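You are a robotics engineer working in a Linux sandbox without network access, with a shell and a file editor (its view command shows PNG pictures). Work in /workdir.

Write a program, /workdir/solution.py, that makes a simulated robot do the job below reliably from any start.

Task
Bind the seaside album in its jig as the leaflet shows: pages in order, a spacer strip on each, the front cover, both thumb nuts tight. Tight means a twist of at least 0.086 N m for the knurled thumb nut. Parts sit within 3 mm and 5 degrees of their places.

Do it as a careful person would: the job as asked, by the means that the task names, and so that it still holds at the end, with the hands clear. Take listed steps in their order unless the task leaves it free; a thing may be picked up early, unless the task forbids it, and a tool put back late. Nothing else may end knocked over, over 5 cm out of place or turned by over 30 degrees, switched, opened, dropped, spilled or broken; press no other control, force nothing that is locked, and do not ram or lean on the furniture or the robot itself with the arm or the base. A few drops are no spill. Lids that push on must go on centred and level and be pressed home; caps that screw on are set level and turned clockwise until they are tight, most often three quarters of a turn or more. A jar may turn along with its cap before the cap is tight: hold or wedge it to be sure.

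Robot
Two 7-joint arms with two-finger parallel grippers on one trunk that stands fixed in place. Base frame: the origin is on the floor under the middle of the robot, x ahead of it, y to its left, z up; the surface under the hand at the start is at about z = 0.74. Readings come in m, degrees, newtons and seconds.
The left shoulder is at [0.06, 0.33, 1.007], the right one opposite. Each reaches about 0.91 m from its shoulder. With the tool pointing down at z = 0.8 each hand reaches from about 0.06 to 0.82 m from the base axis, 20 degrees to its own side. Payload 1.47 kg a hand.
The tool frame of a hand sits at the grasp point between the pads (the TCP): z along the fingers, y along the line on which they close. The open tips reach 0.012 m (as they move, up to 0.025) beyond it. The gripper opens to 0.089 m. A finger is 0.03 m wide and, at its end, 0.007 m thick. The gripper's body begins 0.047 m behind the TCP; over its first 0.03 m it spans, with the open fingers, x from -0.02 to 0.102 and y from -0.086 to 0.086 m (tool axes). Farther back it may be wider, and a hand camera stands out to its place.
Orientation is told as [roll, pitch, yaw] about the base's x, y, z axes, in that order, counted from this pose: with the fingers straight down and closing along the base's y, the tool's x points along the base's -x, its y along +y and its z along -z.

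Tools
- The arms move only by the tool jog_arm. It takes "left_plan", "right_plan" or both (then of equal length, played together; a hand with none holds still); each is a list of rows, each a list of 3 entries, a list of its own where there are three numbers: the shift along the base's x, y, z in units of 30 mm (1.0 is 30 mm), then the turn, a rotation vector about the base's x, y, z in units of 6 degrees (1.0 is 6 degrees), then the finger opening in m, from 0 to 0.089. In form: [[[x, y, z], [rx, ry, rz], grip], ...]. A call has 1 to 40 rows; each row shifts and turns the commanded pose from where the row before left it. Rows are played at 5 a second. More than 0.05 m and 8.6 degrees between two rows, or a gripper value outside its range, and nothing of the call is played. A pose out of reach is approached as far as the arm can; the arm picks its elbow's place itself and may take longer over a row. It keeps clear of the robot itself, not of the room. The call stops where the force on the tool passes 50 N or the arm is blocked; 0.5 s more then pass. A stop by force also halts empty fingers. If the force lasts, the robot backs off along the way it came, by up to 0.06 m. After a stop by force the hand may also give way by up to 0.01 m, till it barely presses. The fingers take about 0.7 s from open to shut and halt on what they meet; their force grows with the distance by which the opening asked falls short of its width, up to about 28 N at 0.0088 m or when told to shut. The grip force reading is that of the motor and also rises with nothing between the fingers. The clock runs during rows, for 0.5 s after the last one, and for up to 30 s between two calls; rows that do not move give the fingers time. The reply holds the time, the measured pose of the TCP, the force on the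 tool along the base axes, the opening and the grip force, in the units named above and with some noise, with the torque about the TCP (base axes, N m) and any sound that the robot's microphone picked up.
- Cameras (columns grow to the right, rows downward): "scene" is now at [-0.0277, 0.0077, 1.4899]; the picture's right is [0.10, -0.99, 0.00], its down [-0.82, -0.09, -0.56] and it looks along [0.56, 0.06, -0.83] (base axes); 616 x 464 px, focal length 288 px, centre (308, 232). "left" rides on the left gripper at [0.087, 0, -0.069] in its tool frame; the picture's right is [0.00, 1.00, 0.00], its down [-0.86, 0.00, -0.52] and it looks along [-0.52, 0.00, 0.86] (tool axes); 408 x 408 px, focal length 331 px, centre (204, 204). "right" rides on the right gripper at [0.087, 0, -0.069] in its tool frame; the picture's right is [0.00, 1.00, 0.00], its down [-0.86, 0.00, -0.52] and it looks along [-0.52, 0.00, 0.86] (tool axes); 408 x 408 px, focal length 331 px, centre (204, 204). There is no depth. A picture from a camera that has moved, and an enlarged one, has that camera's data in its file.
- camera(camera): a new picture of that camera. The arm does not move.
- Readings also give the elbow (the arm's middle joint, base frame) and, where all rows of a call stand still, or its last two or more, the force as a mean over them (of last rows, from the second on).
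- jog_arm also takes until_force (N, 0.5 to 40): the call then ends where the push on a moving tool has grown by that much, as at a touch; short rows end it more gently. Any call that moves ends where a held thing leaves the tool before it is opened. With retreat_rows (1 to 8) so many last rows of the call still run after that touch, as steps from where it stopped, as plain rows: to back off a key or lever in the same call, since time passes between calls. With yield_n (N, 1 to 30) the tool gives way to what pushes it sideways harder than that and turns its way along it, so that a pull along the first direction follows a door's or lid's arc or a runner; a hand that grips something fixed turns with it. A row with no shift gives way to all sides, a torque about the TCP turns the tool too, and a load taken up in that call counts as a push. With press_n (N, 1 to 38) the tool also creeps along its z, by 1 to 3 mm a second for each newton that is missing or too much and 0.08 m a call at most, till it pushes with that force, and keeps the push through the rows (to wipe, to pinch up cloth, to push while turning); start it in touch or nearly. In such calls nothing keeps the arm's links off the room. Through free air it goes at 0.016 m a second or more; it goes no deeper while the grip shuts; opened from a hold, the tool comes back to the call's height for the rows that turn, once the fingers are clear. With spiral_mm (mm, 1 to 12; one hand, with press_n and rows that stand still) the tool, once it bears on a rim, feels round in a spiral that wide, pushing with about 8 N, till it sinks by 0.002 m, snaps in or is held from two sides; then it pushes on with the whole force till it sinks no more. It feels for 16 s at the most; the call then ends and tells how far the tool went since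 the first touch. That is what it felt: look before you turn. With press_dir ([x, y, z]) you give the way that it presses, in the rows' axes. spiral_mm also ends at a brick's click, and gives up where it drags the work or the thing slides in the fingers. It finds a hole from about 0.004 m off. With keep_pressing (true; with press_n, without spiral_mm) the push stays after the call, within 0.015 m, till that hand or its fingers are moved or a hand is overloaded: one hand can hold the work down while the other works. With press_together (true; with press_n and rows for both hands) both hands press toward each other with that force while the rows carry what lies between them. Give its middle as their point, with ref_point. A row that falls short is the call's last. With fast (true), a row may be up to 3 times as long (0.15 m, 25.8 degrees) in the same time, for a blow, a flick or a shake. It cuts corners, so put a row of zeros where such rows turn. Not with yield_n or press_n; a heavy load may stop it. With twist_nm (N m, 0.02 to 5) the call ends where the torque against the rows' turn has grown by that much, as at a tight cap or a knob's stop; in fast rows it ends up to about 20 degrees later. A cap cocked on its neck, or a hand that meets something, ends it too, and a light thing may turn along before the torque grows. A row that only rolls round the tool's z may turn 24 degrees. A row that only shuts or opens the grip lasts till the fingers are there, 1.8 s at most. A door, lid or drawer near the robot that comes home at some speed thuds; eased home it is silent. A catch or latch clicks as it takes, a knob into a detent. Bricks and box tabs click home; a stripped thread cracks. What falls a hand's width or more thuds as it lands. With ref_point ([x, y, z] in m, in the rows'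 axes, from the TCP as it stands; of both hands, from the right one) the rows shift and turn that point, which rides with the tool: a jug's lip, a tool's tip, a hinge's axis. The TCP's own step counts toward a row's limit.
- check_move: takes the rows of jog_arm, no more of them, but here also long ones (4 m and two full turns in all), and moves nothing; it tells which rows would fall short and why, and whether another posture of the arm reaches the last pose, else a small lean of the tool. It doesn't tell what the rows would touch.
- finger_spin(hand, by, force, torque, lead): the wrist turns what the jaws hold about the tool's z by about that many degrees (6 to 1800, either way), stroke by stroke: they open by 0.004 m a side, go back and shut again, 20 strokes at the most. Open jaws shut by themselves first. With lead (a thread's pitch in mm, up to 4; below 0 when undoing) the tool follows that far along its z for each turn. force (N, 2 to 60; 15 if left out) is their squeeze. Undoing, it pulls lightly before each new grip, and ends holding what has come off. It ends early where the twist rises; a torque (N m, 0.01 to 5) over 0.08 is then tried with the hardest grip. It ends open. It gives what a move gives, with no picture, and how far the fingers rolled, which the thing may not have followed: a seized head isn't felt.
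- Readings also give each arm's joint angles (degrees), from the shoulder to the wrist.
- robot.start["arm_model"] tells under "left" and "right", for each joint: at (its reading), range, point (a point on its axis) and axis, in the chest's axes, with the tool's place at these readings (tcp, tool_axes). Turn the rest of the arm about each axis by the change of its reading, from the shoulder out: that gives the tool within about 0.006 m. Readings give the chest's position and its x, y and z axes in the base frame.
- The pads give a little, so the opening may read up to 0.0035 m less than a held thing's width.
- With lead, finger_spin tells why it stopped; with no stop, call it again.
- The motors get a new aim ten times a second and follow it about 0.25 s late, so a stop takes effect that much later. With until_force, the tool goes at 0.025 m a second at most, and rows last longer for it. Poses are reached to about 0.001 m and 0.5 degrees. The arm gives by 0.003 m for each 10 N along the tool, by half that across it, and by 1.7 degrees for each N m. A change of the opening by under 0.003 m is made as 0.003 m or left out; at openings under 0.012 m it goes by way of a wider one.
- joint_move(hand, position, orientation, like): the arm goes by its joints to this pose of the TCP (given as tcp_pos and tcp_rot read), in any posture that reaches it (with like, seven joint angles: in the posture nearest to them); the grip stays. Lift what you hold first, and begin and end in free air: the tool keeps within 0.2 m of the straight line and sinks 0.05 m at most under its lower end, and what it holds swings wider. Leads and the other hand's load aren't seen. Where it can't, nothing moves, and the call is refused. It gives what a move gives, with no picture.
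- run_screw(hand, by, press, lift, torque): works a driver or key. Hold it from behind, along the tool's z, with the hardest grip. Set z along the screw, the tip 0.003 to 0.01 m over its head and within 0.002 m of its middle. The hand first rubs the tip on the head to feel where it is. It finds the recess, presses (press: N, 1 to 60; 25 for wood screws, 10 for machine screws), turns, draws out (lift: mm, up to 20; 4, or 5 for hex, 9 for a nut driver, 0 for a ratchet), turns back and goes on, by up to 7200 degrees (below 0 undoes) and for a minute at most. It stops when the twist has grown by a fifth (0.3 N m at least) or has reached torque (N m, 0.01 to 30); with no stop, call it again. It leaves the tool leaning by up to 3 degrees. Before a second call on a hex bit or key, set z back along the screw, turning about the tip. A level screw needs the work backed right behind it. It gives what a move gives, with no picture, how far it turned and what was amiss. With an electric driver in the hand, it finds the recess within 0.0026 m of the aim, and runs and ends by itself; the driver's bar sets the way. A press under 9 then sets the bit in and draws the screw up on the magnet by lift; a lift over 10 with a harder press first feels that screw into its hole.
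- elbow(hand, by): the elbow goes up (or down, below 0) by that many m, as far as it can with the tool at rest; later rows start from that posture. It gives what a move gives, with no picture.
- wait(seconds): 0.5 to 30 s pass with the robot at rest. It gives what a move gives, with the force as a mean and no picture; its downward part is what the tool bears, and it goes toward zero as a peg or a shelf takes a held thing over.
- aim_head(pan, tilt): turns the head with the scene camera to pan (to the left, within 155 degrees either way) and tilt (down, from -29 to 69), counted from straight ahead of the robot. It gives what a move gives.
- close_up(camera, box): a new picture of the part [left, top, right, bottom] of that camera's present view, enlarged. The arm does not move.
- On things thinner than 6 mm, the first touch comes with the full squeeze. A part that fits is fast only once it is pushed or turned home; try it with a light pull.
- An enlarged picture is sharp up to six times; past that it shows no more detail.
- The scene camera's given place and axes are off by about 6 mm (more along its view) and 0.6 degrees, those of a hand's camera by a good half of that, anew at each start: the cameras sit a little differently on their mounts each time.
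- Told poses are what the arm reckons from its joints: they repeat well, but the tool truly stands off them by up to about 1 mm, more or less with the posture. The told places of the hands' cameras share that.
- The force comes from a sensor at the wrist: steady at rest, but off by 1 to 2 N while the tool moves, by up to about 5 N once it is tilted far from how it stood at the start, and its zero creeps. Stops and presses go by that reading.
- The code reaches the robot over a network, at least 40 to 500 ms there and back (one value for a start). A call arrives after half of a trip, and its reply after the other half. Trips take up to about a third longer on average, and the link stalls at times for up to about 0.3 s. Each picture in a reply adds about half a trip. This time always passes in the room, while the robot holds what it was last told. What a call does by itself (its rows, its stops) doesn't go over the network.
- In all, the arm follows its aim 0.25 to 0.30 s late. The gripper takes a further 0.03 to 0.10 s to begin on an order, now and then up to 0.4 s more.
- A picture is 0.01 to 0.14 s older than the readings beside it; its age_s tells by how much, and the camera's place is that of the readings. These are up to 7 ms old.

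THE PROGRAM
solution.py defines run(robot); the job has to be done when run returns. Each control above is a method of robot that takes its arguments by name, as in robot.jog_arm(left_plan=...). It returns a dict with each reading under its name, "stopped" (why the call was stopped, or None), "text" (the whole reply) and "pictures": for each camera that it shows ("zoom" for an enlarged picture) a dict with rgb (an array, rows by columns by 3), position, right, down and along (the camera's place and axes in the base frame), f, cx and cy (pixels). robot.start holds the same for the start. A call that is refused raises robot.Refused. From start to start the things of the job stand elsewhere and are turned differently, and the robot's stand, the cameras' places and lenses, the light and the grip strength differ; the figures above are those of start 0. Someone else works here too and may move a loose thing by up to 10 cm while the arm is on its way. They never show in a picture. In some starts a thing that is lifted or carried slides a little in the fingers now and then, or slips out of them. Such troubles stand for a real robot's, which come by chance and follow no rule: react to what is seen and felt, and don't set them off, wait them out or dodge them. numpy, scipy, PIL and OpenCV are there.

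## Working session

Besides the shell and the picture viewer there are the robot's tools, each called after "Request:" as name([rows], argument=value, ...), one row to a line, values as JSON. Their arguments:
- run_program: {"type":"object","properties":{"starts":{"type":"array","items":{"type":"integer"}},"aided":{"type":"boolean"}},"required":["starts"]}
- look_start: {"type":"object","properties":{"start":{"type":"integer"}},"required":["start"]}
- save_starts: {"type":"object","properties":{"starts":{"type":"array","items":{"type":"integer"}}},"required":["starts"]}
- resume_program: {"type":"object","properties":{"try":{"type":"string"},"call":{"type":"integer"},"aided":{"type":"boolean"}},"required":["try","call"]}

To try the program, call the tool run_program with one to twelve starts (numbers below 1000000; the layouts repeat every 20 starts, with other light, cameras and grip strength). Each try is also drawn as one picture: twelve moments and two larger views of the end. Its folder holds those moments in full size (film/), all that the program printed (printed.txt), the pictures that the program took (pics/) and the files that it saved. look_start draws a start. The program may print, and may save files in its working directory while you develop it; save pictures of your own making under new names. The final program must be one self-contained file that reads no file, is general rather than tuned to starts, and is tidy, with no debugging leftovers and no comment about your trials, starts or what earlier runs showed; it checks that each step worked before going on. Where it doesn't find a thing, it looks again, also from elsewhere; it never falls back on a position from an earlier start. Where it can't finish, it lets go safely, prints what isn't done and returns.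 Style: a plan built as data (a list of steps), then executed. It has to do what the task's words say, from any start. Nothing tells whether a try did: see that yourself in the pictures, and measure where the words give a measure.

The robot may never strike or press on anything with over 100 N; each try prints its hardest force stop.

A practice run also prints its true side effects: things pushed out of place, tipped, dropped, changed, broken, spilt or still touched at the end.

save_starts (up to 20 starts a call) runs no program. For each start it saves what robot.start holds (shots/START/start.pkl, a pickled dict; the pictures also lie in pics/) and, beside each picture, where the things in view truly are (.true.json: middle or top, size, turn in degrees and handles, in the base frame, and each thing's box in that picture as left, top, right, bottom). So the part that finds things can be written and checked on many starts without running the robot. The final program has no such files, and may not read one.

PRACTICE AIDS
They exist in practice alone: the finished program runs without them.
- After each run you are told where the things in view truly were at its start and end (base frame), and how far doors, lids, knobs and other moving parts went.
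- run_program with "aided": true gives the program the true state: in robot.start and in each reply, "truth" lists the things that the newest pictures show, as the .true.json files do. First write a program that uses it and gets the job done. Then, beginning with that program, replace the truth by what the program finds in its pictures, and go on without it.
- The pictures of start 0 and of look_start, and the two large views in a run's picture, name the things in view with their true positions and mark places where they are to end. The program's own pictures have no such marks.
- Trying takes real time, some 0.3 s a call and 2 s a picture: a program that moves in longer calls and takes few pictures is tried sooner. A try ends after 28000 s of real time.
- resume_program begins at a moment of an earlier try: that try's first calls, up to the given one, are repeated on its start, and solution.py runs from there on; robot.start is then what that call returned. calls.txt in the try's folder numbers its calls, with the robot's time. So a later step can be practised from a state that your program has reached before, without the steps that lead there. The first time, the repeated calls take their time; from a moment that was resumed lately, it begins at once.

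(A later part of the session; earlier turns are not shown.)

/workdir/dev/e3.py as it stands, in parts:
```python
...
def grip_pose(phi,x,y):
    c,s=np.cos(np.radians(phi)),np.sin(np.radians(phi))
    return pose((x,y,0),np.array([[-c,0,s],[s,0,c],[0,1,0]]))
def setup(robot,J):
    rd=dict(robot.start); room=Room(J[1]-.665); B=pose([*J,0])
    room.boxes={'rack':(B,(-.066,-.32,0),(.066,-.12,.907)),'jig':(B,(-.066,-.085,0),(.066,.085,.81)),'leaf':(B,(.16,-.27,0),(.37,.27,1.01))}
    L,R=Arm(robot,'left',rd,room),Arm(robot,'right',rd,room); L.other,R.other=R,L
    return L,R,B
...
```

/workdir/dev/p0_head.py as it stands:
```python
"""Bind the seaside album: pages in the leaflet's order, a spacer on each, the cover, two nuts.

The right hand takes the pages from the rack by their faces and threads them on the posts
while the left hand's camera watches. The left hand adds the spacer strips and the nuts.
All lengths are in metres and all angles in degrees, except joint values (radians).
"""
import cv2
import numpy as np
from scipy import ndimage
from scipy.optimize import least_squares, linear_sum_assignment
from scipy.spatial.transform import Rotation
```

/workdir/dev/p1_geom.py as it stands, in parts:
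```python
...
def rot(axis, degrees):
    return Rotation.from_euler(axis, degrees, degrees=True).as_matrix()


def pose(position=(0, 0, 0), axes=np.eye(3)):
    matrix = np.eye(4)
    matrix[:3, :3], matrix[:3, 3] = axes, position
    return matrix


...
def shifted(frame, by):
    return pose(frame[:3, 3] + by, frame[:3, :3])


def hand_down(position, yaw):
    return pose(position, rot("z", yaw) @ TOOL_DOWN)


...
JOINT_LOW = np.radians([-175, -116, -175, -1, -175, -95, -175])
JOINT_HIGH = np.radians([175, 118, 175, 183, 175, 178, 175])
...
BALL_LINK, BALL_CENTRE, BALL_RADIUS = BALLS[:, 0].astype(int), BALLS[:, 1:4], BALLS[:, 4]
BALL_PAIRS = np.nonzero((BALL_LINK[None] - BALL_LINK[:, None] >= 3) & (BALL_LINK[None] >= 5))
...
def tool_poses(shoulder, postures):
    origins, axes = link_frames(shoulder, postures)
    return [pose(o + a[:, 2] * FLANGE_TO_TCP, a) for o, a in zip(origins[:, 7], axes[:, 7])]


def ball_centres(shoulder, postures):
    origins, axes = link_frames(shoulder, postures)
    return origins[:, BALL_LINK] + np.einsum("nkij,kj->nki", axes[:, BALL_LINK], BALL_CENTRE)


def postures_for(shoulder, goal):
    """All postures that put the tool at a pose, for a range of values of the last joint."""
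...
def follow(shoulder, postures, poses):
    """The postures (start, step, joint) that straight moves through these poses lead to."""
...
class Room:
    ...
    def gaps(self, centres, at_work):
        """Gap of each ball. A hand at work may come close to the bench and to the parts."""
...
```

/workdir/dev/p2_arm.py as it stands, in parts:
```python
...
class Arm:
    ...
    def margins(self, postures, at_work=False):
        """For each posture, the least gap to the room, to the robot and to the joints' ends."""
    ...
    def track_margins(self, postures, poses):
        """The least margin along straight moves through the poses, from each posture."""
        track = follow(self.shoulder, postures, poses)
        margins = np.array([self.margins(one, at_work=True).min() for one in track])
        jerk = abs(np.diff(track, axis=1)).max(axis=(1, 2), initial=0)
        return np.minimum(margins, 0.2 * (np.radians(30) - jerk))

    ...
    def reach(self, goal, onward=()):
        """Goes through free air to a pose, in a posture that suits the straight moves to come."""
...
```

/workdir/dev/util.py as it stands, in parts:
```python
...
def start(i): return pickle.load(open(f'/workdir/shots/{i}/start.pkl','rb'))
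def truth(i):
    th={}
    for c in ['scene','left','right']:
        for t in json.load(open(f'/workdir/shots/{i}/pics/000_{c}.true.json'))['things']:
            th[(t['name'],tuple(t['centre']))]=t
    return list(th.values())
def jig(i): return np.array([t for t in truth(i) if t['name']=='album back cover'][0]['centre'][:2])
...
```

Request:
run_program(starts=[1], aided=true)

```text
start 1: the program crashed; ended at 3 s after 3 calls; force stops 0; side effects: none; picture: runs/005_start1/film.png
truly, at the start (base frame, m): whale album page middle [0.4, -0.24, 0.825], turned 90.0 degrees; spacer strip middle [0.42, 0.12, 0.762], turned -90.0 degrees; seahorse album page middle [0.4, -0.152, 0.825], turned 90.0 degrees; spacer strip middle [0.42, 0.172, 0.762], turned -90.0 degrees; octopus album page middle [0.4, -0.284, 0.825], turned 90.0 degrees; spacer strip middle [0.42, 0.224, 0.762], turned -90.0 degrees; compass album page middle [0.4, -0.196, 0.825], turned 90.0 degrees; spacer strip middle [0.42, 0.276, 0.762], turned -90.0 degrees; album front cover middle [0.4, -0.331, 0.828], turned -3.0 degrees; knurled thumb nut middle [0.295, 0.14, 0.755], turned 90.0 degrees; knurled thumb nut middle [0.295, 0.22, 0.755], turned 90.0 degrees; album back cover middle [0.4, -0.02, 0.792], turned -90.0 degrees; album project board middle [0.38, -0.02, 0.76], turned -90.0 degrees; album leaflet middle [0.655, -0.036, 0.873], turned -89.0 degrees
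truly, at the end (base frame, m): whale album page middle [0.4, -0.24, 0.825], turned 90.0 degrees; spacer strip middle [0.42, 0.12, 0.762], turned -90.0 degrees; seahorse album page middle [0.4, -0.152, 0.825], turned 90.0 degrees; spacer strip middle [0.42, 0.172, 0.762], turned -90.0 degrees; octopus album page middle [0.4, -0.284, 0.825], turned 90.0 degrees; spacer strip middle [0.42, 0.224, 0.762], turned -90.0 degrees; compass album page middle [0.4, -0.196, 0.825], turned 90.0 degrees; spacer strip middle [0.42, 0.276, 0.762], turned -90.0 degrees; album front cover middle [0.4, -0.331, 0.828], turned -3.0 degrees; knurled thumb nut middle [0.295, 0.14, 0.755], turned 90.0 degrees; knurled thumb nut middle [0.295, 0.22, 0.755], turned 90.0 degrees; album back cover middle [0.4, -0.02, 0.792], turned -90.0 degrees; album project board middle [0.38, -0.02, 0.76], turned -90.0 degrees; album leaflet middle [0.655, -0.036, 0.873], turned -89.0 degrees
1 joint l t=2.3 p=[0.4002, 0.1182, 0.9002] r=[0.2, -0.1, 90.0] F=[0.1, 0.0, 0.3] T=[-0.02, 0.02, 0.01] w=0.0889 g=0.1 q=[14, -11, -45, 43, -10, 52, 66] dq=1   
2 camera left 
3 close_up left [99, 0, 301, 202]
cpu 0.4
Traceback (most recent call last):
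  File "solution.py", line 502, in run
    try: _run(_Log(robot))
         ~~~~^^^^^^^^^^^^^
  File "solution.py", line 461, in run
    page(L,R,B,-.221)
    ~~~~^^^^^^^^^^^^^
  File "solution.py", line 445, in page
    R.reach(shifted(pre,[0,0,.10]),[pre,*seq]); R.grip(.018)
    ~~~~~~~^^^^^^^^^^^^^^^^^^^^^^^^^^^^^^^^^^^
  File "solution.py", line 378, in reach
    raise Trouble(f"the {self.side} arm finds no free way to {goal[:3, 3].round(3)}")
<run_path>.Trouble: the right arm finds no free way to [ 0.305 -0.241  0.955]
```

```bash
cd /workdir; cat runs/005*/printed.txt
```

```text
1 joint l t=2.3 p=[0.4002, 0.1182, 0.9002] r=[0.2, -0.1, 90.0] F=[0.1, 0.0, 0.3] T=[-0.02, 0.02, 0.01] w=0.0889 g=0.1 q=[14, -11, -45, 43, -10, 52, 66] dq=1   
2 camera left 
3 close_up left [99, 0, 301, 202]
cpu 0.4
Traceback (most recent call last):
  File "solution.py", line 502, in run
    try: _run(_Log(robot))
         ~~~~^^^^^^^^^^^^^
  File "solution.py", line 461, in run
    page(L,R,B,-.221)
    ~~~~^^^^^^^^^^^^^
  File "solution.py", line 445, in page
    R.reach(shifted(pre,[0,0,.10]),[pre,*seq]); R.grip(.018)
    ~~~~~~~^^^^^^^^^^^^^^^^^^^^^^^^^^^^^^^^^^^
  File "solution.py", line 378, in reach
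    raise Trouble(f"the {self.side} arm finds no free way to {goal[:3, 3].round(3)}")
<run_path>.Trouble: the right arm finds no free way to [ 0.305 -0.241  0.955]
```

```bash
cd /workdir/dev; cat > mock.py <<'EOF'
import util, numpy as np
def load(*parts):
    ns={}; exec(compile(''.join(open('/workdir/dev/'+p).read() for p in parts),'sol','exec'),ns); return type('S',(),{k:(staticmethod(v) if callable(v) and not isinstance(v,type) else v) for k,v in ns.items() if not k.startswith('__')}),ns
class Mock:
    class Refused(Exception): pass
    def __init__(s,S,i):
        s.S=S; s.start=util.start(i); s.start['truth']=util.truth(i); s.st=dict(s.start); s.sh={'left':np.array([.06,.33,1.007]),'right':np.array([.06,-.33,1.007])}; s.nj=0
    def sg(s,h): m=-1 if h=='left' else 1; return np.array([m,1,m,-1,m,1,m])
    def q(s,h): return np.radians(np.array([0,0,0,180,0,0,0])+s.sg(h)*s.st[h+'_joint angles'])
    def setq(s,h,q):
        P=s.S.tool_poses(s.sh[h],q[None])[0]
        s.st[h+'_joint angles']=list((np.degrees(q)-[0,0,0,180,0,0,0])*s.sg(h)); s.st[h+'_tcp_pos']=list(P[:3,3].round(4))
        s.st[h+'_tcp_rot']=list(s.S.Rotation.from_matrix(P[:3,:3]@s.S.TOOL_DOWN).as_euler('xyz',degrees=True).round(1))
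        s.st['stopped']=None; s.st['text']=''; return dict(s.st)
    def jog_arm(s,left_plan=None,right_plan=None,**kw):
        h='left' if left_plan else 'right'; P=s.S.tool_poses(s.sh[h],s.q(h)[None])[0]; ps=[]
        for d,r,g in left_plan or right_plan:
            P=s.S.pose(P[:3,3]+np.array(d)*.03,s.S.Rotation.from_rotvec(np.array(r)*6,degrees=True).as_matrix()@P[:3,:3]); ps.append(P)
        s.st[h+'_gripper_width']=g
        return s.setq(h,s.S.follow(s.sh[h],s.q(h)[None],ps)[0,-1])
    def joint_move(s,hand,position,orientation,like):
        s.nj+=1; s.st[hand+'_joint angles']=like; return s.setq(hand,s.q(hand))
    def camera(s,camera): return {'pictures':{camera:s.start['pictures'][camera]}}
    def close_up(s,camera,box): return {'pictures':{'zoom':s.start['pictures'][camera]}}
    def wait(s,seconds): return dict(s.st)
    def check_move(s,**kw): return {'text':''}
EOF
cat > t1.py <<'EOF'
from mock import *
S,ns=load('p0_head.py','p1_geom.py','p2_arm.py','p3_pic.py','e3.py'); globals().update({k:v for k,v in ns.items() if k[0]!='_'})
np.set_printoptions(precision=0,suppress=True,linewidth=200)
def why(R,track):
    C=ball_centres(R.shoulder,track); a,b=BALL_PAIRS
    own=np.linalg.norm(C[:,a]-C[:,b],axis=2)-BALL_RADIUS[a]-BALL_RADIUS[b]; g=R.room.gaps(C,True); e=.4*np.minimum(track-JOINT_LOW,JOINT_HIGH-track)
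    f=lambda m:(round(m.min()*1000),*map(int,np.unravel_index(m.argmin(),m.shape)))
    o=f(own); return f"own{o[0],o[1],int(a[o[2]]),int(b[o[2]])} room{f(g)} ends{f(e)} all {R.margins(track,True).min()*1000:.0f} jerk {np.degrees(abs(np.diff(track,axis=0)).max()):.0f} n={len(track)}"
if __name__=='__main__':
 for i in (1,7,6,0,18,11,10):
  J=util.jig(i); L,R,B=setup(Mock(S,i),J); L.reach(B@hand_down((0,.138,.90),90))
  for off,phi in((-.221,32),(-.133,30),(-.265,30),(-.177,30),(-.31,30),(-.31,25)):
    G=grip_pose(phi,-.057-.0115,.012)
    rack=B@pose((0,off,.825),rot('x',-90)); tilt=rot('x',-13)
    held=lambda z,y=0: B@pose((0,.066+y,z),tilt)@pose((0,-.066,0))@G
    g=rack@G; pre=g@pose((0,0,-.04)); up=shifted(g,[0,0,.17])
    hover=held(.818); down=held(.803)
    out=shifted(down,[-.025,0,0])
    seq=[pre,g,up,held(.92,-.01),hover,down,out]
    Q=postures_for(R.shoulder,shifted(pre,[0,0,.08])); m=R.track_margins(Q,seq); k=m.argmax(); tr=follow(R.shoulder,Q[k][None],seq)[0]
    print(J*100,off,phi,round(m[k]*1000),np.degrees(tr[0]),np.degrees(tr[-1]),why(R,tr))
EOF
time python3 t1.py
```

```text
[40. -2.] -0.221 32 -2 [ 88. -39. -26.  17. 121. -55. 102.] [ 16.  14.  26.  11. 166.  79.  76.] own(-2, 6, 3, 18) room(60, 35, 20) ends(18, 6, 3) all -2 jerk 22 n=38
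[40. -2.] -0.133 30 28 [ 90. -18. -23.  32. 131. -48. 102.] [ 22.  13.  19.  11. 163.  79.  79.] own(51, 28, 4, 18) room(55, 32, 23) ends(77, 29, 3) all 28 jerk 17 n=38
[40. -2.] -0.265 30 8 [ 29. -37.   1.  23. 156. -36.  46.] [ 150.  -31. -122.   13.  153.   69.   58.] own(33, 7, 4, 18) room(34, 37, 20) ends(8, 25, 4) all 8 jerk 16 n=40
[40. -2.] -0.177 30 28 [ 91. -28. -26.  25. 126. -51. 102.] [ 24.  13.  17.  11. 163.  79.  79.] own(45, 7, 3, 18) room(55, 33, 23) ends(77, 30, 3) all 28 jerk 19 n=39
[40. -2.] -0.31 30 27 [ 29. -42. -11.  21. 152. -37.  38.] [ 149.  -32. -122.   13.  152.   68.   57.] own(46, 5, 3, 22) room(33, 39, 20) ends(26, 27, 4) all 26 jerk 14 n=42
[40. -2.] -0.31 25 21 [ 66. -49. -33.  21. 129. -55.  66.] [106.  24. -55.  11. 166.  86. 103.] own(21, 7, 3, 18) room(41, 36, 23) ends(52, 7, 3) all 21 jerk 16 n=42
[40.  3.] -0.221 32 16 [ 81. -25. -15.  25. 128. -47. 102.] [  8.  21.  41.  18. 172.  75.  69.] own(39, 6, 3, 18) room(53, 35, 20) ends(16, 31, 4) all 16 jerk 16 n=38
[40.  3.] -0.133 30 27 [ 73.  -7.  -4.  42. 138. -45.  98.] [ 24.  17.  26.  18. 171.  75.  76.] own(82, 30, 5, 17) room(53, 36, 20) ends(27, 38, 4) all 27 jerk 10 n=39
[40.  3.] -0.265 30 13 [ 87. -37. -27.  20. 124. -54.  98.] [ 21.  18.  28.  18. 171.  75.  76.] own(13, 7, 3, 18) room(52, 37, 20) ends(30, 39, 4) all 13 jerk 17 n=40
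[40.  3.] -0.177 30 26 [ 91. -16. -23.  33. 131. -48. 102.] [  5.  22.  42.  18. 168.  74.  70.] own(55, 31, 6, 16) room(45, 36, 20) ends(44, 32, 4) all 28 jerk 22 n=39
[40.  3.] -0.31 30 -6 [ -40.  -51.   28.   20. -136.  -44.  -42.] [   8.   70.   39.   27.  -20.  -96. -144.] own(-1, 28, 4, 20) room(-6, 38, 19) ends(-5, 40, 5) all -6 jerk 30 n=41
[40.  3.] -0.31 25 28 [ 81. -44. -33.  22. 127. -57.  82.] [ 68.  15. -16.  18. 166.  76.  90.] own(29, 7, 3, 18) room(41, 39, 23) ends(61, 41, 4) all 28 jerk 14 n=42
[40.  8.] -0.221 32 8 [ 140.   66. -124.   31. -122.  -54.  -18.] [104.  67. -39.  34.  16. -91. -55.] own(77, 36, 15, 24) room(8, 38, 20) ends(26, 36, 5) all 8 jerk 15 n=39
[40.  8.] -0.133 30 10 [ 135.   67. -112.   48. -121.  -60.   -2.] [104.  69. -41.  34.  14. -92. -52.] own(74, 35, 15, 24) room(10, 35, 19) ends(16, 35, 5) all 10 jerk 14 n=38
[40.  8.] -0.265 30 9 [ 132.   70. -130.   25. -118.  -61.  -34.] [103.  68. -40.  34.  13. -93. -54.] own(73, 36, 15, 24) room(9, 38, 20) ends(15, 36, 5) all 9 jerk 13 n=39
[40.  8.] -0.177 30 9 [ -46.  -71.   62.   39. -117.  -62.  -14.] [-73. -71. 137.  34.  14. -92. -49.] own(24, 26, 6, 16) room(9, 36, 19) ends(20, 36, 5) all 9 jerk 13 n=39
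[40.  8.] -0.31 30 7 [ 128.   68. -137.   20. -119.  -60.  -46.] [101.  66. -38.  34.  13. -93. -57.] own(57, 7, 3, 20) room(7, 41, 20) ends(12, 40, 5) all 7 jerk 13 n=42
[40.  8.] -0.31 25 28 [ 89. -35. -33.  26. 129. -54.  90.] [ 50.  18.   5.  26. 171.  70.  84.] own(59, 8, 3, 18) room(39, 21, 12) ends(29, 42, 4) all 28 jerk 13 n=43
[45.  8.] -0.221 32 16 [ 72.  -9. -13.  39. 132. -41.  94.] [ 25.  24.  26.  31. 173.  68.  74.] own(119, 30, 6, 16) room(58, 36, 20) ends(16, 38, 4) all 16 jerk 16 n=39
[45.  8.] -0.133 30 28 [ 68.   5.  -5.  57. 141. -44.  90.] [ 30.  23.  20.  31. 170.  68.  78.] own(129, 30, 6, 16) room(55, 36, 20) ends(35, 38, 4) all 28 jerk 15 n=39
[45.  8.] -0.265 30 28 [ 91. -20. -35.  34. 125. -46.  94.] [ 36.  22.  14.  31. 171.  68.  80.] own(89, 7, 3, 18) room(55, 34, 23) ends(30, 39, 4) all 28 jerk 19 n=40
[45.  8.] -0.177 30 20 [ 91.  -2. -30.  49. 138. -42.  90.] [ 27.  23.  23.  31. 170.  67.  77.] own(124, 29, 6, 16) room(53, 35, 20) ends(37, 37, 4) all 28 jerk 24 n=38
[45.  8.] -0.31 30 28 [ 92. -31. -40.  27. 118. -51.  94.] [ 36.  22.  14.  31. 171.  68.  80.] own(53, 7, 3, 18) room(52, 18, 12) ends(30, 41, 4) all 28 jerk 20 n=42
[45.  8.] -0.31 25 28 [-95.  25. 140.  35. 131. -47.  78.] [-81. -30. 135.  31. 170.  73. 107.] own(83, 4, 5, 22) room(41, 39, 23) ends(33, 41, 4) all 28 jerk 15 n=42
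[50. -7.] -0.221 32 28 [ 142.   60. -126.   14.   69.   41.  142.] [ 150.  -25. -135.   23.  138.   64.   73.] own(54, 2, 3, 18) room(57, 35, 20) ends(97, 2, 3) all 28 jerk 10 n=38
[50. -7.] -0.133 30 28 [-62.  34. 115.  37. 108. -58.  98.] [-110.  -24.  135.   20.  147.   86.   99.] own(40, 6, 5, 17) room(55, 36, 23) ends(145, 38, 3) all 28 jerk 19 n=39
[50. -7.] -0.265 30 28 [ 85. -46. -55.  30. 109. -54.  74.] [ 132.  -39. -121.   25.  132.   51.   64.] own(81, 6, 3, 18) room(40, 36, 20) ends(129, 6, 3) all 28 jerk 13 n=39
[50. -7.] -0.177 30 28 [ 160.   46. -135.   15.   45.   28.  166.] [ 166.  -20. -149.   23.  136.   68.   80.] own(61, 5, 3, 18) room(55, 33, 23) ends(53, 26, 0) all 28 jerk 11 n=39
[50. -7.] -0.31 30 28 [ 81. -55. -58.  31. 106. -59.  66.] [ 135.  -35. -124.   25.  133.   54.   67.] own(92, 5, 3, 18) room(43, 39, 20) ends(150, 6, 3) all 28 jerk 11 n=42
[50. -7.] -0.31 25 28 [ -3. -36.  -7.  15.   0.  27. 170.] [ 58.  22. -38.  22. 136.  84.  98.] own(73, 4, 7, 16) room(41, 39, 23) ends(35, 0, 6) all 28 jerk 20 n=42
[55. 13.] -0.221 32 28 [ -8.  18.  64.  60. 119. -48.  94.] [ 20.  35.  26.  53. 165.  55.  74.] own(140, 4, 6, 16) room(58, 35, 20) ends(69, 37, 4) all 28 jerk 17 n=38
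[55. 13.] -0.133 30 28 [ 39.  24.  19.  81. 136. -49.  82.] [  1.  43.  43.  55. 160.  50.  63.] own(152, 15, 15, 24) room(39, 35, 20) ends(81, 23, 4) all 28 jerk 9 n=38
[55. 13.] -0.265 30 28 [-31.  20.  83.  55. 118. -49.  90.] [  3.  42.  41.  54. 160.  51.  65.] own(116, 5, 6, 17) room(41, 37, 20) ends(102, 39, 4) all 28 jerk 15 n=40
[55. 13.] -0.177 30 28 [ 29.  18.  26.  72. 135. -46.  82.] [ -7.  50.  51.  55. 160.  47.  55.] own(146, 29, 6, 16) room(31, 36, 20) ends(41, 24, 4) all 28 jerk 9 n=39
[55. 13.] -0.31 30 28 [-50.  20.  97.  50. 118. -46.  86.] [ -0.  44.  44.  55. 160.  49.  62.] own(94, 5, 6, 17) room(38, 39, 20) ends(103, 33, 4) all 28 jerk 12 n=42
[55. 13.] -0.31 25 28 [ 132.   50. -110.   34.   59.   43.  162.] [ 96.  49. -51.  51. 167.  70. 123.] own(139, 4, 8, 16) room(41, 39, 23) ends(58, 41, 4) all 28 jerk 8 n=42
[65.  3.] -0.221 32 28 [111.  30. -92.  44.  52.  21. 162.] [ 70.  43. -41.  53. 156.  73. 115.] own(161, 2, 8, 16) room(61, 36, 23) ends(50, 16, 6) all 28 jerk 15 n=39
[65.  3.] -0.133 30 28 [109.  52. -90.  55.  65.  40. 166.] [ 75.  48. -48.  53. 156.  76. 121.] own(179, 38, 8, 16) room(48, 0, 10) ends(42, 16, 6) all 28 jerk 8 n=39
[65.  3.] -0.265 30 28 [-71. -26.  84.  43.  49.  22. 158.] [-41. 112.  82.  52.  11. -34. 141.] own(94, 2, 6, 16) room(39, 39, 13) ends(38, 39, 1) all 28 jerk 13 n=40
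[65.  3.] -0.177 30 28 [-71. -39.  91.  50.  55.  29. 166.] [-110.  -44.  138.   54.  153.   74.  117.] own(116, 2, 6, 16) room(55, 36, 23) ends(35, 16, 6) all 28 jerk 11 n=39
[65.  3.] -0.31 30 28 [  90.   89. -108.   45.   98.   80.  134.] [ 93.  70. -64.  52. 170.  84. 141.] own(159, 4, 8, 16) room(55, 27, 10) ends(37, 40, 4) all 28 jerk 5 n=41
[65.  3.] -0.31 25 28 [-77. -26.  83.  46.  46.  30. 154.] [-42. 111.  84.  54.  26. -27. 129.] own(101, 2, 6, 16) room(41, 38, 23) ends(50, 40, 1) all 28 jerk 12 n=41
real	0m7.999s
user	0m8.115s
sys	0m0.076s
```

```bash
cd /workdir; ls -la . dev runs; cat dev/p0_head.py dev/p1_geom.py
```

```text
.:
total 56
drwxr-xr-x  8 agent agent  4096 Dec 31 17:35 .
drwxr-xr-x 22 root  root   4096 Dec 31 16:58 ..
drwxr-xr-x  2 agent agent  4096 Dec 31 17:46 dev
drwxr-xr-x  2 agent agent  4096 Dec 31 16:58 pics
drwxr-xr-x  6 agent agent  4096 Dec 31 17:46 runs
drwxr-xr-x 22 agent agent  4096 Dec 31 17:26 shots
-rw-r--r--  1 agent agent 23414 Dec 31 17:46 solution.py
drwxr-xr-x  3 agent agent  4096 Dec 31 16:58 start0
drwxr-xr-x  2 agent agent  4096 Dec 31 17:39 view

dev:
total 96
drwxr-xr-x 2 agent agent 4096 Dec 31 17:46 .
drwxr-xr-x 8 agent agent 4096 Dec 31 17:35 ..
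-rw-r--r-- 1 agent agent 2874 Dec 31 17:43 coll.py
-rw-r--r-- 1 agent agent 2301 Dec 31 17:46 devhook.py
-rw-r--r-- 1 agent agent 1871 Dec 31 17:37 e1.py
-rw-r--r-- 1 agent agent  739 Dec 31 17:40 e2.py
-rw-r--r-- 1 agent agent 1802 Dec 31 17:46 e3.py
-rw-r--r-- 1 agent agent 3092 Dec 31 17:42 kin.py
-rw-r--r-- 1 agent agent 3634 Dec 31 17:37 lib0.py
-rw-r--r-- 1 agent agent 1903 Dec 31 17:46 mock.py
-rw-r--r-- 1 agent agent 1130 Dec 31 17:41 ov.py
-rw-r--r-- 1 agent agent  530 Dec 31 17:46 p0_head.py
-rw-r--r-- 1 agent agent 8388 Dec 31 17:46 p1_geom.py
-rw-r--r-- 1 agent agent 9097 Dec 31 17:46 p2_arm.py
-rw-r--r-- 1 agent agent 1296 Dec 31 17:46 p3_pic.py
-rw-r--r-- 1 agent agent 1767 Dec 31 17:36 scan.py
-rw-r--r-- 1 agent agent 1287 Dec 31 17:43 scan2.py
-rw-r--r-- 1 agent agent  880 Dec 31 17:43 scan3.py
-rw-r--r-- 1 agent agent 1509 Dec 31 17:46 t1.py
-rw-r--r-- 1 agent agent 1784 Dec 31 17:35 util.py

runs:
total 24
drwxr-xr-x 6 agent agent 4096 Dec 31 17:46 .
drwxr-xr-x 8 agent agent 4096 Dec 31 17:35 ..
drwxr-xr-x 4 agent agent 4096 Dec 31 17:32 002_start0
drwxr-xr-x 4 agent agent 4096 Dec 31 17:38 003_start2
drwxr-xr-x 4 agent agent 4096 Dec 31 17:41 004_start18
drwxr-xr-x 4 agent agent 4096 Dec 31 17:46 005_start1
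"""Bind the seaside album: pages in the leaflet's order, a spacer on each, the cover, two nuts.

The right hand takes the pages from the rack by their faces and threads them on the posts
while the left hand's camera watches. The left hand adds the spacer strips and the nuts.
All lengths are in metres and all angles in degrees, except joint values (radians).
"""
import cv2
import numpy as np
from scipy import ndimage
from scipy.optimize import least_squares, linear_sum_assignment
from scipy.spatial.transform import Rotation

# ---------------------------------------------------------------------------------------------
# Poses

UP = np.array([0.0, 0.0, 1.0])
TOOL_DOWN = np.diag([-1.0, 1.0, -1.0])


class Trouble(Exception):
    """A step cannot be done."""


def rot(axis, degrees):
    return Rotation.from_euler(axis, degrees, degrees=True).as_matrix()


def pose(position=(0, 0, 0), axes=np.eye(3)):
    matrix = np.eye(4)
    matrix[:3, :3], matrix[:3, 3] = axes, position
    return matrix


def apply(frame, points):
    return np.asarray(points, float) @ frame[:3, :3].T + frame[:3, 3]


def shifted(frame, by):
    return pose(frame[:3, 3] + by, frame[:3, :3])


def hand_down(position, yaw):
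    return pose(position, rot("z", yaw) @ TOOL_DOWN)


def difference(start, goal):
    """The shift and the rotation vector (degrees) that lead from one pose to another."""
    turn = Rotation.from_matrix(goal[:3, :3] @ start[:3, :3].T)
    return goal[:3, 3] - start[:3, 3], turn.as_rotvec(degrees=True)


def heading(vector):
    return np.degrees(np.arctan2(vector[1], vector[0]))


def length(vector):
    return float(np.linalg.norm(vector))


# ---------------------------------------------------------------------------------------------
# The arms' kinematics and bulk. The robot keeps clear of itself but not of the room, so the
# postures are chosen here.

LINK_OFFSETS = np.array([[0, 0, 0], [0, 0, 0], [0, -0.293, 0], [0.0525, 0, 0],
                         [0.0775, -0.3425, 0], [0, 0, 0], [0.076, 0.097, 0]])
LINK_TWISTS = [rot("x", angle) for angle in (0, -90, 90, 90, 90, 90, -90)]
FLANGE_TO_TCP = 0.15
JOINT_LOW = np.radians([-175, -116, -175, -1, -175, -95, -175])
JOINT_HIGH = np.radians([175, 118, 175, 183, 175, 178, 175])

# Balls that cover the arm: link, centre in that link's frame, radius.
BALLS = np.array([
    (0, 0, 0, -0.22, 0.055), (0, 0, 0, -0.15, 0.05), (1, 0, 0, -0.08, 0.048), (1, 0, 0, 0, 0.05),
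    (2, 0, 0, 0.085, 0.048), (2, 0, -0.06, 0.085, 0.046), (2, 0, -0.12, 0.08, 0.046),
    (2, 0, -0.115, 0, 0.05), (2, 0, -0.18, 0, 0.047),
    (3, 0, 0, -0.06, 0.045), (3, 0.015, 0, 0, 0.047), (3, 0.0525, 0, 0, 0.047),
    (4, 0, 0, 0.07, 0.045), (4, 0.06, -0.07, 0.055, 0.045), (4, 0.0775, -0.085, 0, 0.048),
    (4, 0.0775, -0.15, 0, 0.043),
    (5, 0, 0, -0.14, 0.04), (5, 0, 0.04, -0.08, 0.036), (5, 0, 0.058, -0.04, 0.036),
    (5, 0, 0.058, 0, 0.036),
    (6, 0, 0, 0.02, 0.046), (6, 0.04, 0, 0.005, 0.043), (6, 0.076, -0.003, 0, 0.043),
    (6, 0.076, 0.06, 0, 0.041),
    (7, 0, 0, 0.02, 0.042), (7, 0, 0.022, 0.065, 0.036), (7, 0, -0.022, 0.065, 0.036),
    (7, -0.05, 0, 0.05, 0.024), (7, 0.06, 0, 0.05, 0.016), (7, 0.087, 0, 0.078, 0.025),
    (7, 0, 0.055, 0.095, 0.028), (7, 0, -0.055, 0.095, 0.028), (7, 0, 0.02, 0.15, 0.03),
    (7, 0, -0.02, 0.15, 0.03)])
BALL_LINK, BALL_CENTRE, BALL_RADIUS = BALLS[:, 0].astype(int), BALLS[:, 1:4], BALLS[:, 4]
BALL_PAIRS = np.nonzero((BALL_LINK[None] - BALL_LINK[:, None] >= 3) & (BALL_LINK[None] >= 5))


def link_frames(shoulder, postures):
    """Origins and axes of the base and the seven links, for rows of joint values."""
    count = len(postures)
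    origins, axes = [np.tile(shoulder, (count, 1))], [np.tile(np.eye(3), (count, 1, 1))]
    for offset, twist, angle in zip(LINK_OFFSETS, LINK_TWISTS, postures.T):
        origins.append(origins[-1] + axes[-1] @ offset)
        axes.append(axes[-1] @ twist @ Rotation.from_rotvec(np.outer(angle, UP)).as_matrix())
    return np.stack(origins, 1), np.stack(axes, 1)


def tool_poses(shoulder, postures):
    origins, axes = link_frames(shoulder, postures)
    return [pose(o + a[:, 2] * FLANGE_TO_TCP, a) for o, a in zip(origins[:, 7], axes[:, 7])]


def ball_centres(shoulder, postures):
    origins, axes = link_frames(shoulder, postures)
    return origins[:, BALL_LINK] + np.einsum("nkij,kj->nki", axes[:, BALL_LINK], BALL_CENTRE)


def postures_for(shoulder, goal):
    """All postures that put the tool at a pose, for a range of values of the last joint."""
    upper, fore = LINK_OFFSETS[3] + [0, 0, 0.293], LINK_OFFSETS[4]
    flange = goal[:3, 3] - goal[:3, 2] * FLANGE_TO_TCP - shoulder
    found = []
    for q7 in np.radians(np.arange(-170, 171, 4)):
        link6 = goal[:3, :3] @ rot("z", -np.degrees(q7)) @ LINK_TWISTS[6].T
        wrist = flange - link6 @ LINK_OFFSETS[6]
        bend = (upper @ upper + fore @ fore - wrist @ wrist) / (2 * length(upper) * length(fore))
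        if abs(bend) > 1:
            continue
        q4 = np.arccos(bend) - np.arctan2(upper[0], upper[2]) - np.arctan2(fore[0], -fore[1])
        elbow = LINK_TWISTS[3] @ rot("z", np.degrees(q4))
        reach, forearm = (upper + elbow @ fore) / length(wrist), -elbow[:, 1]
        plane = np.column_stack([reach, np.cross([0, 1, 0], reach), [0, 1, 0]])
        ahead = wrist / length(wrist)
        side = np.cross(ahead, [0.1, 0.2, 1])
        side /= length(side)
        third = np.cross(ahead, side)
        # The arm's plane swings about the shoulder-wrist line till joints 5 and 6 are square.
        swing = (forearm @ plane[:, 1]) * np.array([side @ link6[:, 2], third @ link6[:, 2]])
        needed = -(forearm @ reach) * (ahead @ link6[:, 2])
        if length(swing) <= abs(needed):
            continue
        for sign in (1, -1):
            angle = np.arctan2(swing[1], swing[0]) + sign * np.arccos(needed / length(swing))
            across = side * np.cos(angle) + third * np.sin(angle)
            link3 = np.column_stack([ahead, across, np.cross(ahead, across)]) @ plane.T
            rest = (link3 @ elbow @ LINK_TWISTS[4]).T @ link6
            q5, q6 = np.arctan2(rest[0, 2], -rest[1, 2]), np.arctan2(rest[2, 0], rest[2, 1])
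            for lean in (1, -1):
                q1 = np.arctan2(lean * link3[1, 2], lean * link3[0, 2])
                q2 = lean * np.arccos(np.clip(link3[2, 2], -1, 1))
                q3 = np.arctan2(lean * link3[2, 1], -lean * link3[2, 0])
                found.append([q1, q2, q3, q4, q5, q6, q7])
    found = np.reshape(found, (-1, 7))
    return found[np.all((found > JOINT_LOW) & (found < JOINT_HIGH), axis=1)]


def follow(shoulder, postures, poses):
    """The postures (start, step, joint) that straight moves through these poses lead to."""
    track, here = [postures], tool_poses(shoulder, postures[:1])[0]
    for goal in poses:
        shift, turn = difference(here, goal)
        steps = int(max(length(shift) / 0.02, length(turn) / 6)) + 1
        for part in np.arange(1, steps + 1) / steps:
            aim = Rotation.from_rotvec(turn * part, degrees=True).as_matrix() @ here[:3, :3]
            for _ in range(2):
                origins, axes = link_frames(shoulder, postures)
                tcp, spin = origins[:, 7] + axes[:, 7, :, 2] * FLANGE_TO_TCP, axes[:, 1:, :, 2]
                rates = np.concatenate([np.cross(spin, tcp[:, None] - origins[:, 1:]), spin], 2)
                askew = Rotation.from_matrix(aim @ axes[:, 7].transpose(0, 2, 1)).as_rotvec()
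                error = np.hstack([here[:3, 3] + shift * part - tcp, askew])[..., None]
                normal = rates.transpose(0, 2, 1) @ rates + 1e-5 * np.eye(6)
                postures = postures + (rates @ np.linalg.solve(normal, error))[..., 0]
            track.append(postures)
        here = goal
    return np.stack(track, 1)


class Room:
    """What the arms must keep clear of: bench, side wall, head and boxes round the things."""

    HEAD = [(np.eye(4), (-0.12, -0.03, 0), (-0.06, 0.03, 1.6)),
            (np.eye(4), (-0.13, -0.08, 1.4), (0.03, 0.08, 1.6))]

    def __init__(self, wall_y):
        self.wall_y = wall_y
        self.boxes = {}

    def gaps(self, centres, at_work):
        """Gap of each ball. A hand at work may come close to the bench and to the parts."""
        def to_boxes(boxes):
            gap = np.full(centres.shape[:2], np.inf)
            for frame, low, high in boxes:
                local = apply(np.linalg.inv(frame), centres)
                outside = np.maximum(np.maximum(low - local, local - high), 0)
                gap = np.minimum(gap, np.linalg.norm(outside, axis=2))
            return gap

        near = np.minimum(centres[..., 2] - BENCH_Z, to_boxes(self.boxes.values()))
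        near[:, (BALL_LINK < 2) | (at_work & (BALL_LINK == 7))] = np.inf
        far = np.minimum(centres[..., 1] - self.wall_y, to_boxes(self.HEAD))
        return np.minimum(near, far) - BALL_RADIUS
```

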